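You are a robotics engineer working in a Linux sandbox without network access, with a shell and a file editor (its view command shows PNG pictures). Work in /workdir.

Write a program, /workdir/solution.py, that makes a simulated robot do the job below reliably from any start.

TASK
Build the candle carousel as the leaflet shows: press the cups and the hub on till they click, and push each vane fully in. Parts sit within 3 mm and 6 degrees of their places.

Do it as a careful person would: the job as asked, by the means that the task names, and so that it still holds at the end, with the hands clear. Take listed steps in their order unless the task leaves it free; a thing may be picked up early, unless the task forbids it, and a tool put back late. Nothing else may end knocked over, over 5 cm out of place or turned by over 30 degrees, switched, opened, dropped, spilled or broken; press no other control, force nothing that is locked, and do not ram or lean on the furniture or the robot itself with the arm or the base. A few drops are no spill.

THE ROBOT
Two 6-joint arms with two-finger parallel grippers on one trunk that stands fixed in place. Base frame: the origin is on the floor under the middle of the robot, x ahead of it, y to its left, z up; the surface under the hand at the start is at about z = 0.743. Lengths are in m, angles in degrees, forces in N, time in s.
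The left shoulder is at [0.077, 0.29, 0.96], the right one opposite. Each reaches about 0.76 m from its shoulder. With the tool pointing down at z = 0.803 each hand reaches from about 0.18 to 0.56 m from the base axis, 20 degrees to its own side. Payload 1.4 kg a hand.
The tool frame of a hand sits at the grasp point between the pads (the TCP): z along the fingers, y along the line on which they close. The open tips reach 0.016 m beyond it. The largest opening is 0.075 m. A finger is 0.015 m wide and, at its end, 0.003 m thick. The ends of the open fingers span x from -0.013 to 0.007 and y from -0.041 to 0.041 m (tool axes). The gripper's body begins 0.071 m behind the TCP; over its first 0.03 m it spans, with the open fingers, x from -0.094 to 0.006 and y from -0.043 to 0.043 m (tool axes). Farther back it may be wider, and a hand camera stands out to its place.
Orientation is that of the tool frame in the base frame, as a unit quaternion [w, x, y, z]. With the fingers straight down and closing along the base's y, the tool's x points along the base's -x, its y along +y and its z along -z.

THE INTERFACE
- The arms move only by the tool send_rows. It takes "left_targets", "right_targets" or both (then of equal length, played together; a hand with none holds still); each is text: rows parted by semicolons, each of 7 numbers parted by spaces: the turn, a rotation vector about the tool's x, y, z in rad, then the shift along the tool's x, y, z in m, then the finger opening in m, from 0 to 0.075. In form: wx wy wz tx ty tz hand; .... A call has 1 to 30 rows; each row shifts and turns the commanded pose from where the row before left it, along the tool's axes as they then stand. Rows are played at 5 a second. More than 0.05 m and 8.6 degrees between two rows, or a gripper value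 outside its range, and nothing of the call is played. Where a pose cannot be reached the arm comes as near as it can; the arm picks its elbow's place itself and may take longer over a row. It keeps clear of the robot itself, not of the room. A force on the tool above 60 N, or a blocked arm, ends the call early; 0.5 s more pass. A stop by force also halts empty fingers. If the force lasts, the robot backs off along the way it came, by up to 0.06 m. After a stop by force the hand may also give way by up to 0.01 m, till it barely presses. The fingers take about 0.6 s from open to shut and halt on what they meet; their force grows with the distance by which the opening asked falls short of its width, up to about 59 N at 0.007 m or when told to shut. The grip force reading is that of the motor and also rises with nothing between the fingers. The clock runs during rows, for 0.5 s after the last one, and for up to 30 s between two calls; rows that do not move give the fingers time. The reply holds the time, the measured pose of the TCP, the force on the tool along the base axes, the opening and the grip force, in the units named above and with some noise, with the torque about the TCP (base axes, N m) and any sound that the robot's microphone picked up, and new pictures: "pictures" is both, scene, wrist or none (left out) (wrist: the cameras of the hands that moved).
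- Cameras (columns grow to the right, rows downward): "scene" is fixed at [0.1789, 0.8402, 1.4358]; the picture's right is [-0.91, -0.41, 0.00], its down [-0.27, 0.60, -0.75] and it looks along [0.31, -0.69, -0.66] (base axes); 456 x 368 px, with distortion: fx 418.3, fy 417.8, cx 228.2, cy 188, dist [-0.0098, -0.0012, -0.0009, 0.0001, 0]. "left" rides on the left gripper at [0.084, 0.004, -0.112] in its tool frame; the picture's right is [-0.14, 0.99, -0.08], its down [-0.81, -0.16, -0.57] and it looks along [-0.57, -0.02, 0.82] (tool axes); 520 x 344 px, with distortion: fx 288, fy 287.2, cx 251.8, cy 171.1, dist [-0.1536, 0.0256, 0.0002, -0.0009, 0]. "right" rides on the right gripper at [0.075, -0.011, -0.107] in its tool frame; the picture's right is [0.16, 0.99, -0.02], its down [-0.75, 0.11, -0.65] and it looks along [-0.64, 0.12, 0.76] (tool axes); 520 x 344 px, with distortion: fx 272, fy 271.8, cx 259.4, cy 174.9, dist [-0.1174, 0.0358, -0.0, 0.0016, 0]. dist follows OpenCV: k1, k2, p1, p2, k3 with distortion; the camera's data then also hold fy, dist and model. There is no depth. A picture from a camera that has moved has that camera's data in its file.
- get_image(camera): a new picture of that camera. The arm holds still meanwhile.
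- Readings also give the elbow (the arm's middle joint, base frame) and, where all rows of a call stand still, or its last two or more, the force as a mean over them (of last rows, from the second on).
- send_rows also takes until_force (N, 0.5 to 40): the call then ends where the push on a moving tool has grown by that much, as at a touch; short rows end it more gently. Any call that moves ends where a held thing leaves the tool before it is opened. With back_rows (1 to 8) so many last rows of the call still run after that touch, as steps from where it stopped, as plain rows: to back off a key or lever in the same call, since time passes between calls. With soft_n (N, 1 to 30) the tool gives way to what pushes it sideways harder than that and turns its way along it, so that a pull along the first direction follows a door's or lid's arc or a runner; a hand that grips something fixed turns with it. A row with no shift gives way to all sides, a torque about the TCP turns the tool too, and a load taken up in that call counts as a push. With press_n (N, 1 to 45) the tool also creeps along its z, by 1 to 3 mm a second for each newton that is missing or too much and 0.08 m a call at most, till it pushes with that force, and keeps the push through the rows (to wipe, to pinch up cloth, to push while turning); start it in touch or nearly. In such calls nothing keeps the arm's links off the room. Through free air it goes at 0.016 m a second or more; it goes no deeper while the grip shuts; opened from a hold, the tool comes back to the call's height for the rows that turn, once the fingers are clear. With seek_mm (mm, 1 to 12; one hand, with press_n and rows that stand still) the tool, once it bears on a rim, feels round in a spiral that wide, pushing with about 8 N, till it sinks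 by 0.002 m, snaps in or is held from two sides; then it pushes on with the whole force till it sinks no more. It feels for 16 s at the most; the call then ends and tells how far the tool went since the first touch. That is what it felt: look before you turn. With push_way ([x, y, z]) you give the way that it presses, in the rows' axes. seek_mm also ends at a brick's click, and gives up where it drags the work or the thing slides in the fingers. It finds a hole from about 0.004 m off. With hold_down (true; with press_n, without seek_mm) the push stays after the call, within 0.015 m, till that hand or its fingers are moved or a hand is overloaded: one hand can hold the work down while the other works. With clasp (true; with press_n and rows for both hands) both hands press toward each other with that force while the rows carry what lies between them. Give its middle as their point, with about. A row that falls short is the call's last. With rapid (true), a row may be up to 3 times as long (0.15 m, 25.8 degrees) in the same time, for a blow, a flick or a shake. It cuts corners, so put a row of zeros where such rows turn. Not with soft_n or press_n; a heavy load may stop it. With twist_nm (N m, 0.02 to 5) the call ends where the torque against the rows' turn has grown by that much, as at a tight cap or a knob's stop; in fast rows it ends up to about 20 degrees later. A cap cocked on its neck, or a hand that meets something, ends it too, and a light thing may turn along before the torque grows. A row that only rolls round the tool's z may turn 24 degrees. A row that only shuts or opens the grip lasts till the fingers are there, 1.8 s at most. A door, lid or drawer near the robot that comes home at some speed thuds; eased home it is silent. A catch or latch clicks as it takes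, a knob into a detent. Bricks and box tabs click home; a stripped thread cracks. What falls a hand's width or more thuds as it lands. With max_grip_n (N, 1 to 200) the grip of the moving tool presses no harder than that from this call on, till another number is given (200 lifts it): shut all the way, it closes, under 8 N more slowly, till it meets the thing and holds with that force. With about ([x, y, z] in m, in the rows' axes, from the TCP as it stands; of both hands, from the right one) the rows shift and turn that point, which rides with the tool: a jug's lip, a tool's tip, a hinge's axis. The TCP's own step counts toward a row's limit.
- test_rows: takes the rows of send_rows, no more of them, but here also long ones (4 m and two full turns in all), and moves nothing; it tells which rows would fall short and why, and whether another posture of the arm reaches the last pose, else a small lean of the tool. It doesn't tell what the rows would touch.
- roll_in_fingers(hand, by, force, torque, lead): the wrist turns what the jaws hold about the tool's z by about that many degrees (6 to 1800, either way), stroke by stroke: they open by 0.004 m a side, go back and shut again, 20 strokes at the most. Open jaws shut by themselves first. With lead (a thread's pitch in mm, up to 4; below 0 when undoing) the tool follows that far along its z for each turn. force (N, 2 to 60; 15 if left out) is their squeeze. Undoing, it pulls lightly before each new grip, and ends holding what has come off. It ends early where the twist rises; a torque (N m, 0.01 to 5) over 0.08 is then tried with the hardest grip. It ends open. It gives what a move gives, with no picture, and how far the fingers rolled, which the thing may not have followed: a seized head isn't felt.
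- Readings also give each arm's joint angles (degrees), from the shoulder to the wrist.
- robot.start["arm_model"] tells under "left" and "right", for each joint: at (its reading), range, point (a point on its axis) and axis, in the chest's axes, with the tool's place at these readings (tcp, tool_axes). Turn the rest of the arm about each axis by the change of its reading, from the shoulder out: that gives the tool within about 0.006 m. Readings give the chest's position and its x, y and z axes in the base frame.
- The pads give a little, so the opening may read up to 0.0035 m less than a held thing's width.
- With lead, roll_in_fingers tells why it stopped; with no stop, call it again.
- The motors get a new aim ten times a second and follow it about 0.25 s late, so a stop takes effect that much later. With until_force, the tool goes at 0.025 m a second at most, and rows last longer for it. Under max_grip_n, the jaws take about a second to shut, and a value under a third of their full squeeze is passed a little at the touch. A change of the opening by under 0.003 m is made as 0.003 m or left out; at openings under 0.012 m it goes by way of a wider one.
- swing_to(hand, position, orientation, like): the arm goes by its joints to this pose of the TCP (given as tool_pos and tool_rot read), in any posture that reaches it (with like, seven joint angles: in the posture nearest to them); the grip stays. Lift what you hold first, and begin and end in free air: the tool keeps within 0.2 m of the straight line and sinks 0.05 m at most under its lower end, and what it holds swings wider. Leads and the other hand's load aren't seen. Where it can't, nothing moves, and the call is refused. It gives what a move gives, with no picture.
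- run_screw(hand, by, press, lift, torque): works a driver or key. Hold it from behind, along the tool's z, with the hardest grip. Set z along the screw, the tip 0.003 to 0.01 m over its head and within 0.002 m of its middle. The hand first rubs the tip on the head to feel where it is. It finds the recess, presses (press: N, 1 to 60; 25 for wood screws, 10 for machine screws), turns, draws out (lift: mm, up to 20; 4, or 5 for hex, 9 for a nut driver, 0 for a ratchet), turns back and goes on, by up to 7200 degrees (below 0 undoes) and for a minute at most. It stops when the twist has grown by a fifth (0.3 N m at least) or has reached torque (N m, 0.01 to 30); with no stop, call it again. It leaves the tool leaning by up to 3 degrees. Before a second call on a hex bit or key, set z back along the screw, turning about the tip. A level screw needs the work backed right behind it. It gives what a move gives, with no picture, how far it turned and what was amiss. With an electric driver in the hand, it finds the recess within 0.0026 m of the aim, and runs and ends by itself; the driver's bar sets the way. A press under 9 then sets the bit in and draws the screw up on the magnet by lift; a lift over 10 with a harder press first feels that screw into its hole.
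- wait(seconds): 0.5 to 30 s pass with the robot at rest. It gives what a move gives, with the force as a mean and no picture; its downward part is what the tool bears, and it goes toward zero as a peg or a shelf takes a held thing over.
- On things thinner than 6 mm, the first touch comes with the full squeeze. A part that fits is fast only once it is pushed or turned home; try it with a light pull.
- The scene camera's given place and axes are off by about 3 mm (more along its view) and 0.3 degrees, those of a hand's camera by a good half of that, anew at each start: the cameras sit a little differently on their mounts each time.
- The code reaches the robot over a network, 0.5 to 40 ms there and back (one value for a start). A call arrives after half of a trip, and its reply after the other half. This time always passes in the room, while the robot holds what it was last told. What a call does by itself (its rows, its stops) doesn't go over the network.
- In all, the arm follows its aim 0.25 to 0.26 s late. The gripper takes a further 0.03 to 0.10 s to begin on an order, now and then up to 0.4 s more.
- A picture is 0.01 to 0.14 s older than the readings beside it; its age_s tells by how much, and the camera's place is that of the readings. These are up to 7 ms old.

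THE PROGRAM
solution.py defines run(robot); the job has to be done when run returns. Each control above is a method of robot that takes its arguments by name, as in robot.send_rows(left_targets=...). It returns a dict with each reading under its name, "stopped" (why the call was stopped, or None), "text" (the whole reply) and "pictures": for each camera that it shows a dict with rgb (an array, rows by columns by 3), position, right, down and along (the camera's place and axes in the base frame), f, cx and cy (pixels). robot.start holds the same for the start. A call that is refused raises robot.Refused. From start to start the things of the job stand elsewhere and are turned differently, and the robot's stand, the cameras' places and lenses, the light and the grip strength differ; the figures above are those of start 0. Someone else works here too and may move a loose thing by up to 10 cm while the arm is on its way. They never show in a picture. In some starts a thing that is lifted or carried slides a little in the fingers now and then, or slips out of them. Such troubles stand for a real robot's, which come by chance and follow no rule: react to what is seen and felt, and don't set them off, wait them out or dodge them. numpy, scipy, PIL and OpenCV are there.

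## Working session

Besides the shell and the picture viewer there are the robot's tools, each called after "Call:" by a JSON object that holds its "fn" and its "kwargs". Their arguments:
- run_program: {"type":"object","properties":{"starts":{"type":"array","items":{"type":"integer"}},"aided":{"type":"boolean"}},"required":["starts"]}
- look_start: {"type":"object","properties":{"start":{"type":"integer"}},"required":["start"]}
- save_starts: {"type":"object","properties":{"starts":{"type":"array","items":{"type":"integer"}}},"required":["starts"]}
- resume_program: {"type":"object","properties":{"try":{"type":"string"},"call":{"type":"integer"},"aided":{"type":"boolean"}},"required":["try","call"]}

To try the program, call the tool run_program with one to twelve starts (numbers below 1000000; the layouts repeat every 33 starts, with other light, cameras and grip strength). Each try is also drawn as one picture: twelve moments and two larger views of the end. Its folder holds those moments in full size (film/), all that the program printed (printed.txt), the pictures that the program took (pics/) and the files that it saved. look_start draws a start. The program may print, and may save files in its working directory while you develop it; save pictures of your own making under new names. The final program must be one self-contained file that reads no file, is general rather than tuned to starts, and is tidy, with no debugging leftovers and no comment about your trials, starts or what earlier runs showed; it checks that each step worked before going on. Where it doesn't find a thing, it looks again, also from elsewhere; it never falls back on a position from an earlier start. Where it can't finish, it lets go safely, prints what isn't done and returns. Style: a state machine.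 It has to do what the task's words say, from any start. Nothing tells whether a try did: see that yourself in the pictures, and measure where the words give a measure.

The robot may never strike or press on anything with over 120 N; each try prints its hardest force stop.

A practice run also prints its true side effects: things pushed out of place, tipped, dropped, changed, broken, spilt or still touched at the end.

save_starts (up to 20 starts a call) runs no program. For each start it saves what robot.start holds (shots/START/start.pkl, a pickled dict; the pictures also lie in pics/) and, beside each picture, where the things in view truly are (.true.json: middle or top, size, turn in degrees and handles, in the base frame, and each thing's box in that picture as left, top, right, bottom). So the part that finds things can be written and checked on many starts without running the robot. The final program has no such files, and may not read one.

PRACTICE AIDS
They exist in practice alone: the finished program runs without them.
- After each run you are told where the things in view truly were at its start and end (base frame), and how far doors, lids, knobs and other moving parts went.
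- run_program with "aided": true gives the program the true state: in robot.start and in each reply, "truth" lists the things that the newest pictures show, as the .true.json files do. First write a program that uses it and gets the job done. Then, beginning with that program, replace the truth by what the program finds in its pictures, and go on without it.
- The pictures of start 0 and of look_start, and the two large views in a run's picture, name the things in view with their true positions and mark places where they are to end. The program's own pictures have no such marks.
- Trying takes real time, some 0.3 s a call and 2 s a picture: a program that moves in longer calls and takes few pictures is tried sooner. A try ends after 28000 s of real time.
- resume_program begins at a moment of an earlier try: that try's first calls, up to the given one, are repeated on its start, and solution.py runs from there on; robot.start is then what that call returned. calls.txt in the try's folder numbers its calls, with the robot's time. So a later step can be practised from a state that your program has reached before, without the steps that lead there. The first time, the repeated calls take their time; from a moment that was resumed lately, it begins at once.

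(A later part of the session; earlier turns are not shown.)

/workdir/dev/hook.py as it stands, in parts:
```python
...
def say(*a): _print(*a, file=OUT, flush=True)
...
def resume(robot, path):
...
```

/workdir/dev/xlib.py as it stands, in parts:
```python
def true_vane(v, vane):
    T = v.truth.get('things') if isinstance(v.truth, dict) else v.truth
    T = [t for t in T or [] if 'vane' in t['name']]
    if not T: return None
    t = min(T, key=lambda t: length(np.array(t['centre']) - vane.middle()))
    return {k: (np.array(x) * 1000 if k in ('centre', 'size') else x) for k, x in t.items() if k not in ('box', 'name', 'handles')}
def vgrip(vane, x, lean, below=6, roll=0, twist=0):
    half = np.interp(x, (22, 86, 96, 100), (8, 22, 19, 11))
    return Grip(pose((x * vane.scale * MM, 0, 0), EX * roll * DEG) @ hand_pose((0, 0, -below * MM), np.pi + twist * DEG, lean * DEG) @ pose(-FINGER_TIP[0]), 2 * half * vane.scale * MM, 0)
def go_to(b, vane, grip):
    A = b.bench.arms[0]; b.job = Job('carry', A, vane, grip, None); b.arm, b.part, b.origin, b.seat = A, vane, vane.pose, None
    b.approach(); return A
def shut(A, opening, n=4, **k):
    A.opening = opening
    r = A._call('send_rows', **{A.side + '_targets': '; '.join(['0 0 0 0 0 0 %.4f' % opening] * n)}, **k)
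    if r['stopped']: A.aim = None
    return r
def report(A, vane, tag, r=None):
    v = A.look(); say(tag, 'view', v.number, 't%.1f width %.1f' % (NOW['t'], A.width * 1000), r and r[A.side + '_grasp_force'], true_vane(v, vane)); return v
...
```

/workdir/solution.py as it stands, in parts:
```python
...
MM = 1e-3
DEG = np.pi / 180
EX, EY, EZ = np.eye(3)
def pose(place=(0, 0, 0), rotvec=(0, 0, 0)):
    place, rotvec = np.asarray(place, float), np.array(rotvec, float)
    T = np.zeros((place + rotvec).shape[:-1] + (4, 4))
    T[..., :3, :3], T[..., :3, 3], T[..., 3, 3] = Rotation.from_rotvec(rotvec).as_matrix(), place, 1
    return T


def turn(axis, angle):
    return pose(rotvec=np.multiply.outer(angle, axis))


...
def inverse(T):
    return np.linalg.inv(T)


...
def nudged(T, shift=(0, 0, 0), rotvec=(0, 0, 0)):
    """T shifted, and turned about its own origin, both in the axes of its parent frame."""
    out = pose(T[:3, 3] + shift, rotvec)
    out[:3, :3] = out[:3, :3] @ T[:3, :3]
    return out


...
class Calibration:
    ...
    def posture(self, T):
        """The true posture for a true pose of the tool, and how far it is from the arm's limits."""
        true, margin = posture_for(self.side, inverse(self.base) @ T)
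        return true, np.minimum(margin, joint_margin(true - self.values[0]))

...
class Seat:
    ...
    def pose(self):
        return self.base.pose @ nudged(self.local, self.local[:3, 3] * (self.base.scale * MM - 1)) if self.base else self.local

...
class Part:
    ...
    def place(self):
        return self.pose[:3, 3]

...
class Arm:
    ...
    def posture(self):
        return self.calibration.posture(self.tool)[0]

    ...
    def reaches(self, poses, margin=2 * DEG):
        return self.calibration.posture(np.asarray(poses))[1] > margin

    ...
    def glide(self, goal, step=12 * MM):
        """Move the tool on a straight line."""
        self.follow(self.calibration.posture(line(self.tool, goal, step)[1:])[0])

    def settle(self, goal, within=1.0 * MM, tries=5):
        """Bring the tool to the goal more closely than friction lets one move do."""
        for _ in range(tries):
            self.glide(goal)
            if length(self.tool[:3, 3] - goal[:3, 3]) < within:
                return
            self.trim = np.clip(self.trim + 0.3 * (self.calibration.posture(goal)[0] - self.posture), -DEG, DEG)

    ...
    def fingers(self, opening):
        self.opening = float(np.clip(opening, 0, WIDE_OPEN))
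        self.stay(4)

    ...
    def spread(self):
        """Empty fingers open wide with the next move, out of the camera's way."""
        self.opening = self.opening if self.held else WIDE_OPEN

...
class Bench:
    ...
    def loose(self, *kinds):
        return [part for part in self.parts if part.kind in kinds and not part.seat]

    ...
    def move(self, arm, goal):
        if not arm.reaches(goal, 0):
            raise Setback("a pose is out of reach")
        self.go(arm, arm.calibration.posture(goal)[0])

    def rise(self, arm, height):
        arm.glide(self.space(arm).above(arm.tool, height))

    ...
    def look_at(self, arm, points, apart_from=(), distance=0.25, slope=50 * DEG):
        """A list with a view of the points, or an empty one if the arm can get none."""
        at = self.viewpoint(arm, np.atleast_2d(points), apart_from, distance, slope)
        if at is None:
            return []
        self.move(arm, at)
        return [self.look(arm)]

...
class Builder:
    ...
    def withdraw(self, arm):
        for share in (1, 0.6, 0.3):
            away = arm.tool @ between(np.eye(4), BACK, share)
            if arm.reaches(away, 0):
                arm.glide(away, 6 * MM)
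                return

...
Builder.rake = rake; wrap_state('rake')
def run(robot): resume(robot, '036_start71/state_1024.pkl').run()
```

```bash
cd /workdir && grep -vE "true vanes|fit (find|measure|sight)|seen|raking|turn hub" runs/043_start71/dev.txt | sed -E 's/ +/ /g' | awk '/A vane is fitted/{n++} n>=1 && n<2' | cut -c1-170 | head -60; grep "true vanes" runs/043_start71/dev.txt | tail -75 | awk 'NR%12==0'; grep -B6 "Setback in 'approach'" runs/043_start71/dev.txt | grep -v "true vanes" | cut -c1-170
```

```text
## A vane is fitted.
 inspect t1369 c58 
choose t1369 c58 JOB rake left vane [627.8 375.1 757.8] -> [579.7 388.8 757.8] pitch 25 cost 0.4
 fit confirm [16] vane 0.78 [-1.1 -0.5 -0.7] [ 0. 0. -0.]
 fit confirm [16, 17] vane 0.79 [ 0.3 -0.2 -0.3] [0. 0. 0.]
 fit confirm [16, 17, 18] vane 0.82 [ 0.2 0.2 -0.1] [ 0. 0. -0.]
 approach t1388 c69 miss [ 0.7 -0.3 0.2]
 rake t1400 c79 
 release t1403 c80 
 fit confirm [19, 20] vane 0.80 [ 2.9 -4.1 -0.7] [ 0. 0. -0.8]
 review t1411 c85 
choose t1411 c85 JOB carry left vane [582.6 384.7 757.1] -> [445.3 19.1 953.9] pitch 30 cost 0.9
 fit confirm [21] vane 0.78 [ 0.1 0.7 -0.1] [0. 0. 0.2]
 fit confirm [21, 22] vane 0.82 [-0.6 -0.3 -0.1] [0. 0. 0.]
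 fit confirm [21, 22, 23] vane 0.85 [-0.1 -0.2 -0.1] [ 0. 0. -0.1]
 approach t1425 c96 miss [ 0.4 -0.2 -0.3]
 grasp t1429 c97 width 27.6 of 27.8
 lift t1432 c99 
 fit check_hold [24] vane 0.69 [-0.9 -2.2 1.1] [-0.3 -0.4 0. ]
 fit check_hold [24] vane 0.69 [-1. -2.6 1.3] [-0.3 -0.4 0. ]
 fit check_hold [24] vane 0.40 [ 2.3 4.3 16.3] [-0.3 0.1 0.4]
 fit check_hold [24] vane 0.13 [0.6 6.7 4.1] [-4.3 -1.5 1.6]
 !! 1437.5 {'heard': 'thud', 'stopped in row 16 (left hand)': 'the held thing left the tool; the commanded pose is now the measured one'}
## Setback in 'carry': stopped in row 16 (left hand): the held thing left the tool; the commanded pose is now the measured one
 recover t1441 c105 
 search t1494 c128 parts 19
 survey t1590 c205 parts 20
choose t1590 c205 JOB slide right hub [456.7 28.1 941. ] -> [456.7 28.1 941. ] turn -45 pitch 29 cost 0.1
 fit confirm [] hub 0.00 [0. 0. 0.] [-0. -0. 0.]
 fit confirm [56] hub 0.87 [-0.9 0.3 0.7] [-0. -0. -0.2]
 fit confirm [56, 57] hub 0.84 [-0.2 0.1 0.1] [-0. 0. 0.]
 approach t1603 c212 miss [ 0. 0. -0.9]
 grasp t1606 c213 width 20.0 of 20.4
 grasped
 turned
 slide t1613 c219 
 release t1617 c221 
 fit confirm [60, 61] hub 0.90 [-0.1 -0. 0.1] [-0. 0. -0.]
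 review t1623 c226 
choose t1623 c226 JOB carry left vane [601.9 152.3 745.9] -> [448.9 15.8 955.3] pitch 8 cost 3.8
 fit confirm [62] vane 0.83 [ 2.7 -0.1 -4.1] [ 0. 0. -0.1]
 fit confirm [62, 63] vane 0.83 [ 0.5 -1.9 -1.5] [ 0. 0. -0.2]
 fit confirm [62, 63, 64] vane 0.82 [0.5 0.3 0.1] [0. 0. 0.]
 approach t1645 c241 miss [-0.5 -0.3 -1. ]
 !! 1647.6 {'stopped in row 1 (left hand)': 'the held thing left the tool; the commanded pose is now the measured one'}
## Setback in 'grasp': stopped in row 1 (left hand): the held thing left the tool; the commanded pose is now the measured one
 recover t1652 c246 
choose t1652 c246 JOB carry left vane [598.9 516.5 758. ] -> [442.3 28.7 955.3] pitch 30 cost 1.3
 fit confirm [65] vane 0.78 [-0.3 -0.4 -0.6] [ 0. 0. -0.1]
 fit confirm [65, 66] vane 0.82 [-0.7 -0.1 -0.3] [0. 0. 0.]
 fit confirm [65, 66, 67] vane 0.85 [-0.4 -0. -0.2] [0. 0. 0.1]
 approach t1666 c257 miss [0.1 0.1 0.5]
 grasp t1669 c258 width 28.4 of 27.8
 lift t1672 c260 
 fit check_hold [68] vane 0.75 [-0.8 1.2 0.1] [ 0.6 -0.4 -0.2]
 fit check_hold [68] vane 0.75 [-0.8 1.3 0. ] [ 0.6 -0.4 -0.2]
 fit check_hold [68] vane 0.71 [-0.7 2.3 17.5] [1.1 0.3 0.2]
 fit check_hold [68] vane 0.24 [-0.4 -3.5 -5.4] [-11.5 2.6 -0.7]
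 carry t1682 c264 hold [-1.8 0.9 -0.1] [ 0.4 -1. -0. ]
 fit likeness [69] vane 0.24 [-0.3 0.3 -0.2] [-0.2 -0.3 0.9]
      true vanes t2163  -25:10.0 35:5.3 95:9.5 155:1.9
      true vanes t2242  -25:10.0 35:5.3 95:9.5 155:1.9
      true vanes t2268  -144:0.1 -24:10.4 35:6.7 94:11.4 154:3.7
      true vanes t2346  -70:10.4 -10:6.4 50:11.0 111:4.5 171:2.1
      true vanes t2447  -70:9.5 -9:6.2 51:11.7 110:5.4 170:3.2
      true vanes t2538  -70:9.5 -9:6.2 51:11.7 110:5.4 170:3.2
      fit confirm [90, 91] hub 0.88 [ 0.1 -0.1  0.1] [-0.  0. -0.]
  review t1796 c351 
choose t1796 c351 JOB carry left vane [581.4 385.5 757. ] -> [445.   13.7 954.8] pitch 30 cost 1.0
      fit likeness [92] vane 0.18 [-1.5 -0.4  0.5] [0.9 0.2 1.4]
      fit confirm [92] vane 0.77 [-0.2  0.4 -0. ] [0.  0.  0.1]
## Setback in 'approach': a vane is not where it was
--
      fit confirm [155, 156] hub 0.76 [ 0.1  0.1 -0. ] [ 0. -0.  0.]
  review t2147 c617 
choose t2147 c617 JOB carry left vane [648.6 503.9 759.6] -> [443.9  18.1 954.2] pitch 30 cost 1.2
      fit likeness [157] vane 0.17 [-0.1 -0.7 -0.2] [-2.6 -0.6  1.1]
      fit confirm [157] vane 0.78 [ 9.1 -3.5 -1.6] [0.  0.  0.2]
## Setback in 'approach': a vane is not where it was
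```

```bash
cd /workdir && cat > dev/x1.py <<'E'

def run(robot):
    b = resume(robot, '036_start71/state_1024.pkl'); B = b.bench; B.check = lambda: None; A = B.arms[0]
    vane = sorted(B.loose('vane'), key=lambda v: v.place[0])[0]; home = vane.pose
    spot = pose((0.44, 0.36, B.table + 2 * MM), -95 * DEG * EZ)
    for x, lean, below, twist, force, goal in ((85, 10, 5, 0, 20, spot), (11, 0, 6, 0, 200, spot), (86, 0, 6, 0, 20, spot), (11, 20, 6, 180, 30, spot), (86, 20, 6, 0, 200, spot), (53, 10, 6, 0, 12, spot), (86, 10, 6, 180, 20, spot), (11, -20, 6, 0, 30, spot)):
        g = vgrip(vane, x, lean, below, twist=twist)
        if x != 53: g = g._replace(tool=g.tool @ pose((4.5 if lean == 0 else 2.5 if lean > 0 else 7) * MM * EX))
        say('TEST', x, lean, twist, force, A.calibration.posture(vane.pose @ g.tool)[1] / DEG)
        try:
            go_to(b, vane, g); A.shut(force); say('   width', A.width * 1000, A.force); A.held, A.hold = vane, inverse(A.tool) @ vane.pose
            A.glide(nudged(A.tool, 0.02 * EZ), 5 * MM); B.rise(A, 0.05); report(A, vane, 'up')
            far = pose((0.36, 0.3, B.table + 0.12), -130 * DEG * EZ) @ turn(EX, 35 * DEG) @ inverse(A.hold)
            for _ in range(2):
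                if A.reaches(far): B.move(A, far)
                else: say('   far unreachable')
                B.move(A, nudged(goal, 0.04 * EZ) @ inverse(A.hold))
            report(A, vane, 'back')
            A.settle(nudged(goal, 0.008 * EZ) @ inverse(A.hold), 2 * MM); A.glide(nudged(goal, -0.002 * EZ) @ inverse(A.hold), 2 * MM)
        except Setback as e: say(e)
        A.held = None; A.fingers(A.width + 14 * MM); b.withdraw(A); A.spread(); B.look_at(A, spot[:3, 3] - 0.05 * EY); t = true_vane(report(A, vane, 'after'), vane)
        vane.pose = pose(t['centre'] * MM, EZ * t['yaw'] * DEG) @ pose(-0.05 * vane.scale * EX)
E
cat src/*.py dev/hook.py dev/xlib.py dev/x1.py > solution.py
```

```text
(no output)
```

Call:
{"fn": "resume_program", "kwargs": {"try": "036_start71", "call": 1024, "aided": true}}

```text
start 71: the program ran to its end; ended at 1664 s after 262 calls; force stops 0; side effects: none; picture: runs/044_start71/film.png
truly, at the start (base frame, m): carousel foot middle [0.666, 0.022, 0.774], turned 25.0 degrees; carousel spindle middle [0.661, -0.25, 0.835], turned -92.0 degrees; little fir middle [0.421, -0.122, 0.768], turned 179.0 degrees; little fir middle [0.596, 0.214, 0.768], turned -48.0 degrees; little fir middle [0.458, -0.05, 0.768], turned -172.0 degrees; red candle middle [0.36, 0.4, 0.771], turned 131.0 degrees; red candle middle [0.465, 0.594, 0.771], turned -155.0 degrees; red candle middle [0.364, 0.486, 0.771], turned 127.0 degrees; red candle middle [0.5, -0.296, 0.771], turned 120.0 degrees; fan vane middle [0.588, 0.471, 0.756], turned -103.0 degrees; fan vane middle [0.648, 0.457, 0.756], turned -103.0 degrees; fan vane middle [0.707, 0.443, 0.756], turned -103.0 degrees; fan vane middle [0.558, 0.343, 0.756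], turned -103.0 degrees; fan vane middle [0.617, 0.329, 0.756], turned -103.0 degrees; fan vane middle [0.677, 0.315, 0.756], turned -103.0 degrees; candle cup middle [0.39, 0.145, 0.753], turned -165.0 degrees
truly, at the end (base frame, m): carousel foot middle [0.457, 0.029, 0.774], turned 64.0 degrees; carousel spindle middle [0.457, 0.029, 0.858], turned 53.0 degrees; little fir middle [0.489, 0.005, 0.799], turned -85.0 degrees; little fir middle [0.42, 0.013, 0.799], turned 4.0 degrees; little fir middle [0.461, 0.069, 0.799], turned 167.0 degrees; red candle middle [0.536, 0.057, 0.801], turned 90.0 degrees; red candle middle [0.484, -0.05, 0.802], turned 132.0 degrees; red candle middle [0.378, 0.001, 0.801], turned 54.0 degrees; red candle middle [0.429, 0.11, 0.801], turned 168.0 degrees; fan vane middle [0.588, 0.471, 0.756], turned -103.0 degrees; fan vane middle [0.648, 0.457, 0.756], turned -103.0 degrees; fan vane middle [0.707, 0.443, 0.756], turned -103.0 degrees; fan vane middle [0.436, 0.305, 0.741], turned -95.0 degrees; fan vane middle [0.617, 0.329, 0.756], turned -103.0 degrees; fan vane middle [0.677, 0.315, 0.756], turned -103.0 degrees; candle cup middle [0.536, 0.057, 0.769], turned 165.0 degrees
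```

```bash
cd /workdir; grep -v "fit " runs/044_start71/dev.txt | sed -E "s/'size'[^)]*\)//; s/'foot_top_z'.*//; s/array//; s/None.*centre.://" | cut -c1-200
```

```text
TEST 85 10 0 20 23.55967812774096
  approach t1328 c17 miss [ 0.7 -0.4 -2. ]
   width 40.0 [-2.1 -0.5  1.8]
up view 3 t1335.7 width 40.0  ([555., 343., 813.]), , 'yaw': -104.0, 'tilt': 1, 
back view 4 t1357.5 width 40.0  ([437., 314., 783.]), , 'yaw': -96.0, 'tilt': 0, 
after view 6 t1371.4 width 75.2  ([439., 314., 741.]), , 'yaw': -96.0, 'tilt': 0, 
TEST 11 0 0 200 45.73840853153015
  approach t1384 c51 miss [-1.   0.6 -3.7]
   width 12.8 [-2.4  0.2  4. ]
up view 10 t1389.9 width 12.8  ([436., 312., 797.]), , 'yaw': -95.0, 'tilt': 0, 
back view 11 t1405.5 width 12.8  ([435., 313., 783.]), , 'yaw': -95.0, 'tilt': 0, 
after view 13 t1418.1 width 74.8  ([438., 314., 741.]), , 'yaw': -95.0, 'tilt': 0, 
TEST 86 0 0 20 34.71826419121951
  approach t1432 c85 miss [-0.7  1.4 -2.8]
   width 40.0 [-2.5  0.7  4.4]
up view 17 t1438.6 width 40.0  ([437., 314., 799.]), , 'yaw': -96.0, 'tilt': 0, 
back view 18 t1455.2 width 40.0  ([436., 314., 783.]), , 'yaw': -96.0, 'tilt': 0, 
after view 20 t1469.2 width 75.2  ([438., 314., 741.]), , 'yaw': -96.0, 'tilt': 0, 
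TEST 11 20 180 30 10.613667040400026
  approach t1482 c119 miss [ 1.1 -0.4 -4.3]
   width 12.8 [0.7 1.7 6.7]
up view 24 t1489.3 width 12.8  ([435., 312., 795.]), , 'yaw': -97.0, 'tilt': 0, 
   far unreachable
   far unreachable
back view 25 t1491.6 width 12.8  ([437., 314., 783.]), , 'yaw': -95.0, 'tilt': 0, 
after view 27 t1503.5 width 74.8  ([438., 314., 741.]), , 'yaw': -95.0, 'tilt': 0, 
TEST 86 20 0 200 24.899967650974
  approach t1517 c151 miss [-0.3  0.6 -3.6]
   width 39.6 [-0.2 -1.   7.2]
up view 31 t1523.5 width 39.6  ([437., 315., 797.]), , 'yaw': -96.0, 'tilt': 0, 
back view 32 t1545.3 width 39.6  ([436., 315., 782.]), , 'yaw': -96.0, 'tilt': 0, 
after view 34 t1556.5 width 74.4  ([439., 315., 741.]), , 'yaw': -96.0, 'tilt': 0, 
TEST 53 10 0 12 36.41813047405175
  approach t1570 c185 miss [-0.3  0.4 -2.6]
   !! 1572.9 {'stopped in row 1 (left hand)': 'the held thing left the tool; the commanded pose is now the measured one'}
stopped in row 1 (left hand): the held thing left the tool; the commanded pose is now the measured one
after view 39 t1583.5 width 75.2  ([434., 277., 741.]), , 'yaw': -97.0, 'tilt': 0, 
TEST 86 10 180 20 32.029332122971944
  approach t1597 c208 miss [-0.3 -0.5 -4.4]
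   width 40.0 [-1.5  0.1  7.4]
up view 43 t1604.6 width 40.0  ([434., 277., 794.]), , 'yaw': -96.0, 'tilt': 1, 
   far unreachable
   far unreachable
back view 44 t1607.0 width 40.0  ([436., 314., 784.]), , 'yaw': -94.0, 'tilt': 0, 
after view 46 t1621.0 width 75.2  ([437., 314., 741.]), , 'yaw': -94.0, 'tilt': 0, 
TEST 11 -20 0 30 42.03530787889188
  approach t1634 c240 miss [ 1.4  0.1 -5.8]
   width 12.8 [-0.9  1.3  5.3]
up view 50 t1641.0 width 12.8  ([432., 300., 793.]), , 'yaw': -93.0, 'tilt': 2, 
back view 51 t1651.8 width 12.8  ([438., 306., 784.]), , 'yaw': -95.0, 'tilt': 1, 
after view 53 t1664.0 width 74.8  ([436., 305., 741.]), , 'yaw': -95.0, 'tilt': 0, 
```

```bash
cd /workdir && wc -l src/*.py dev/*.py && ls runs | tail -20 && df -h . | tail -1
```

```text
   227 src/a_kin.py
   167 src/b_view.py
   295 src/c_parts.py
   194 src/d_arm.py
   120 src/e_plan.py
   154 src/f_find.py
   190 src/g_bench.py
   300 src/h_jobs.py
   387 src/i_task.py
    36 dev/_e.py
    34 dev/arm0.py
    37 dev/ba0.py
    74 dev/ba1.py
    76 dev/base.py
    18 dev/c1.py
    15 dev/c2.py
    19 dev/c3.py
    14 dev/c4.py
     7 dev/cal_save.py
    11 dev/calu.py
    19 dev/d1.py
    15 dev/d2.py
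    10 dev/d3.py
    37 dev/design.py
    17 dev/e1.py
    11 dev/e10.py
    10 dev/e11.py
    16 dev/e12.py
    16 dev/e13.py
     8 dev/e14.py
    25 dev/e15.py
    28 dev/e16.py
    16 dev/e17.py
    14 dev/e18.py
    24 dev/e19.py
    37 dev/e2.py
    16 dev/e3.py
    51 dev/e4.py
    18 dev/e5.py
    59 dev/e6.py
    21 dev/e7.py
    53 dev/e8.py
    13 dev/e9.py
     7 dev/ed.py
    77 dev/hook.py
    19 dev/k1.py
    11 dev/k2.py
    15 dev/kin0.py
    23 dev/lay.py
   103 dev/lib.py
     9 dev/m1.py
    12 dev/m2.py
    13 dev/m3.py
    21 dev/m4.py
    10 dev/m5.py
    13 dev/m6.py
     6 dev/m7.py
    14 dev/m8.py
    14 dev/mont.py
     5 dev/mr.py
    21 dev/n1.py
    12 dev/p1.py
     8 dev/p2.py
     8 dev/p3.py
     6 dev/p4.py
    30 dev/pl.py
    10 dev/q.py
     9 dev/q2.py
    25 dev/r1.py
    12 dev/r2.py
     9 dev/r3.py
    10 dev/reach.py
    40 dev/shape.py
     5 dev/show.py
    10 dev/sv.py
    15 dev/t1.py
    10 dev/t2.py
    28 dev/t3.py
    11 dev/t4.py
    11 dev/tv.py
    15 dev/v1.py
    54 dev/vw.py
   119 dev/x.py
    22 dev/x1.py
    15 dev/x2.py
    46 dev/xlib.py
    11 dev/zoom.py
  3853 total
034_start53
034_start54
035_start41
035_start44
036_start68
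036_start71
036_start74
036_start79
036_start80
036_start86
036_start91
036_start98
037_start71
038_start71
039_start71
040_start71
041_start71
042_start71
043_start71
044_start71
/dev/vda        252G  4.1G   78G   6% /
```

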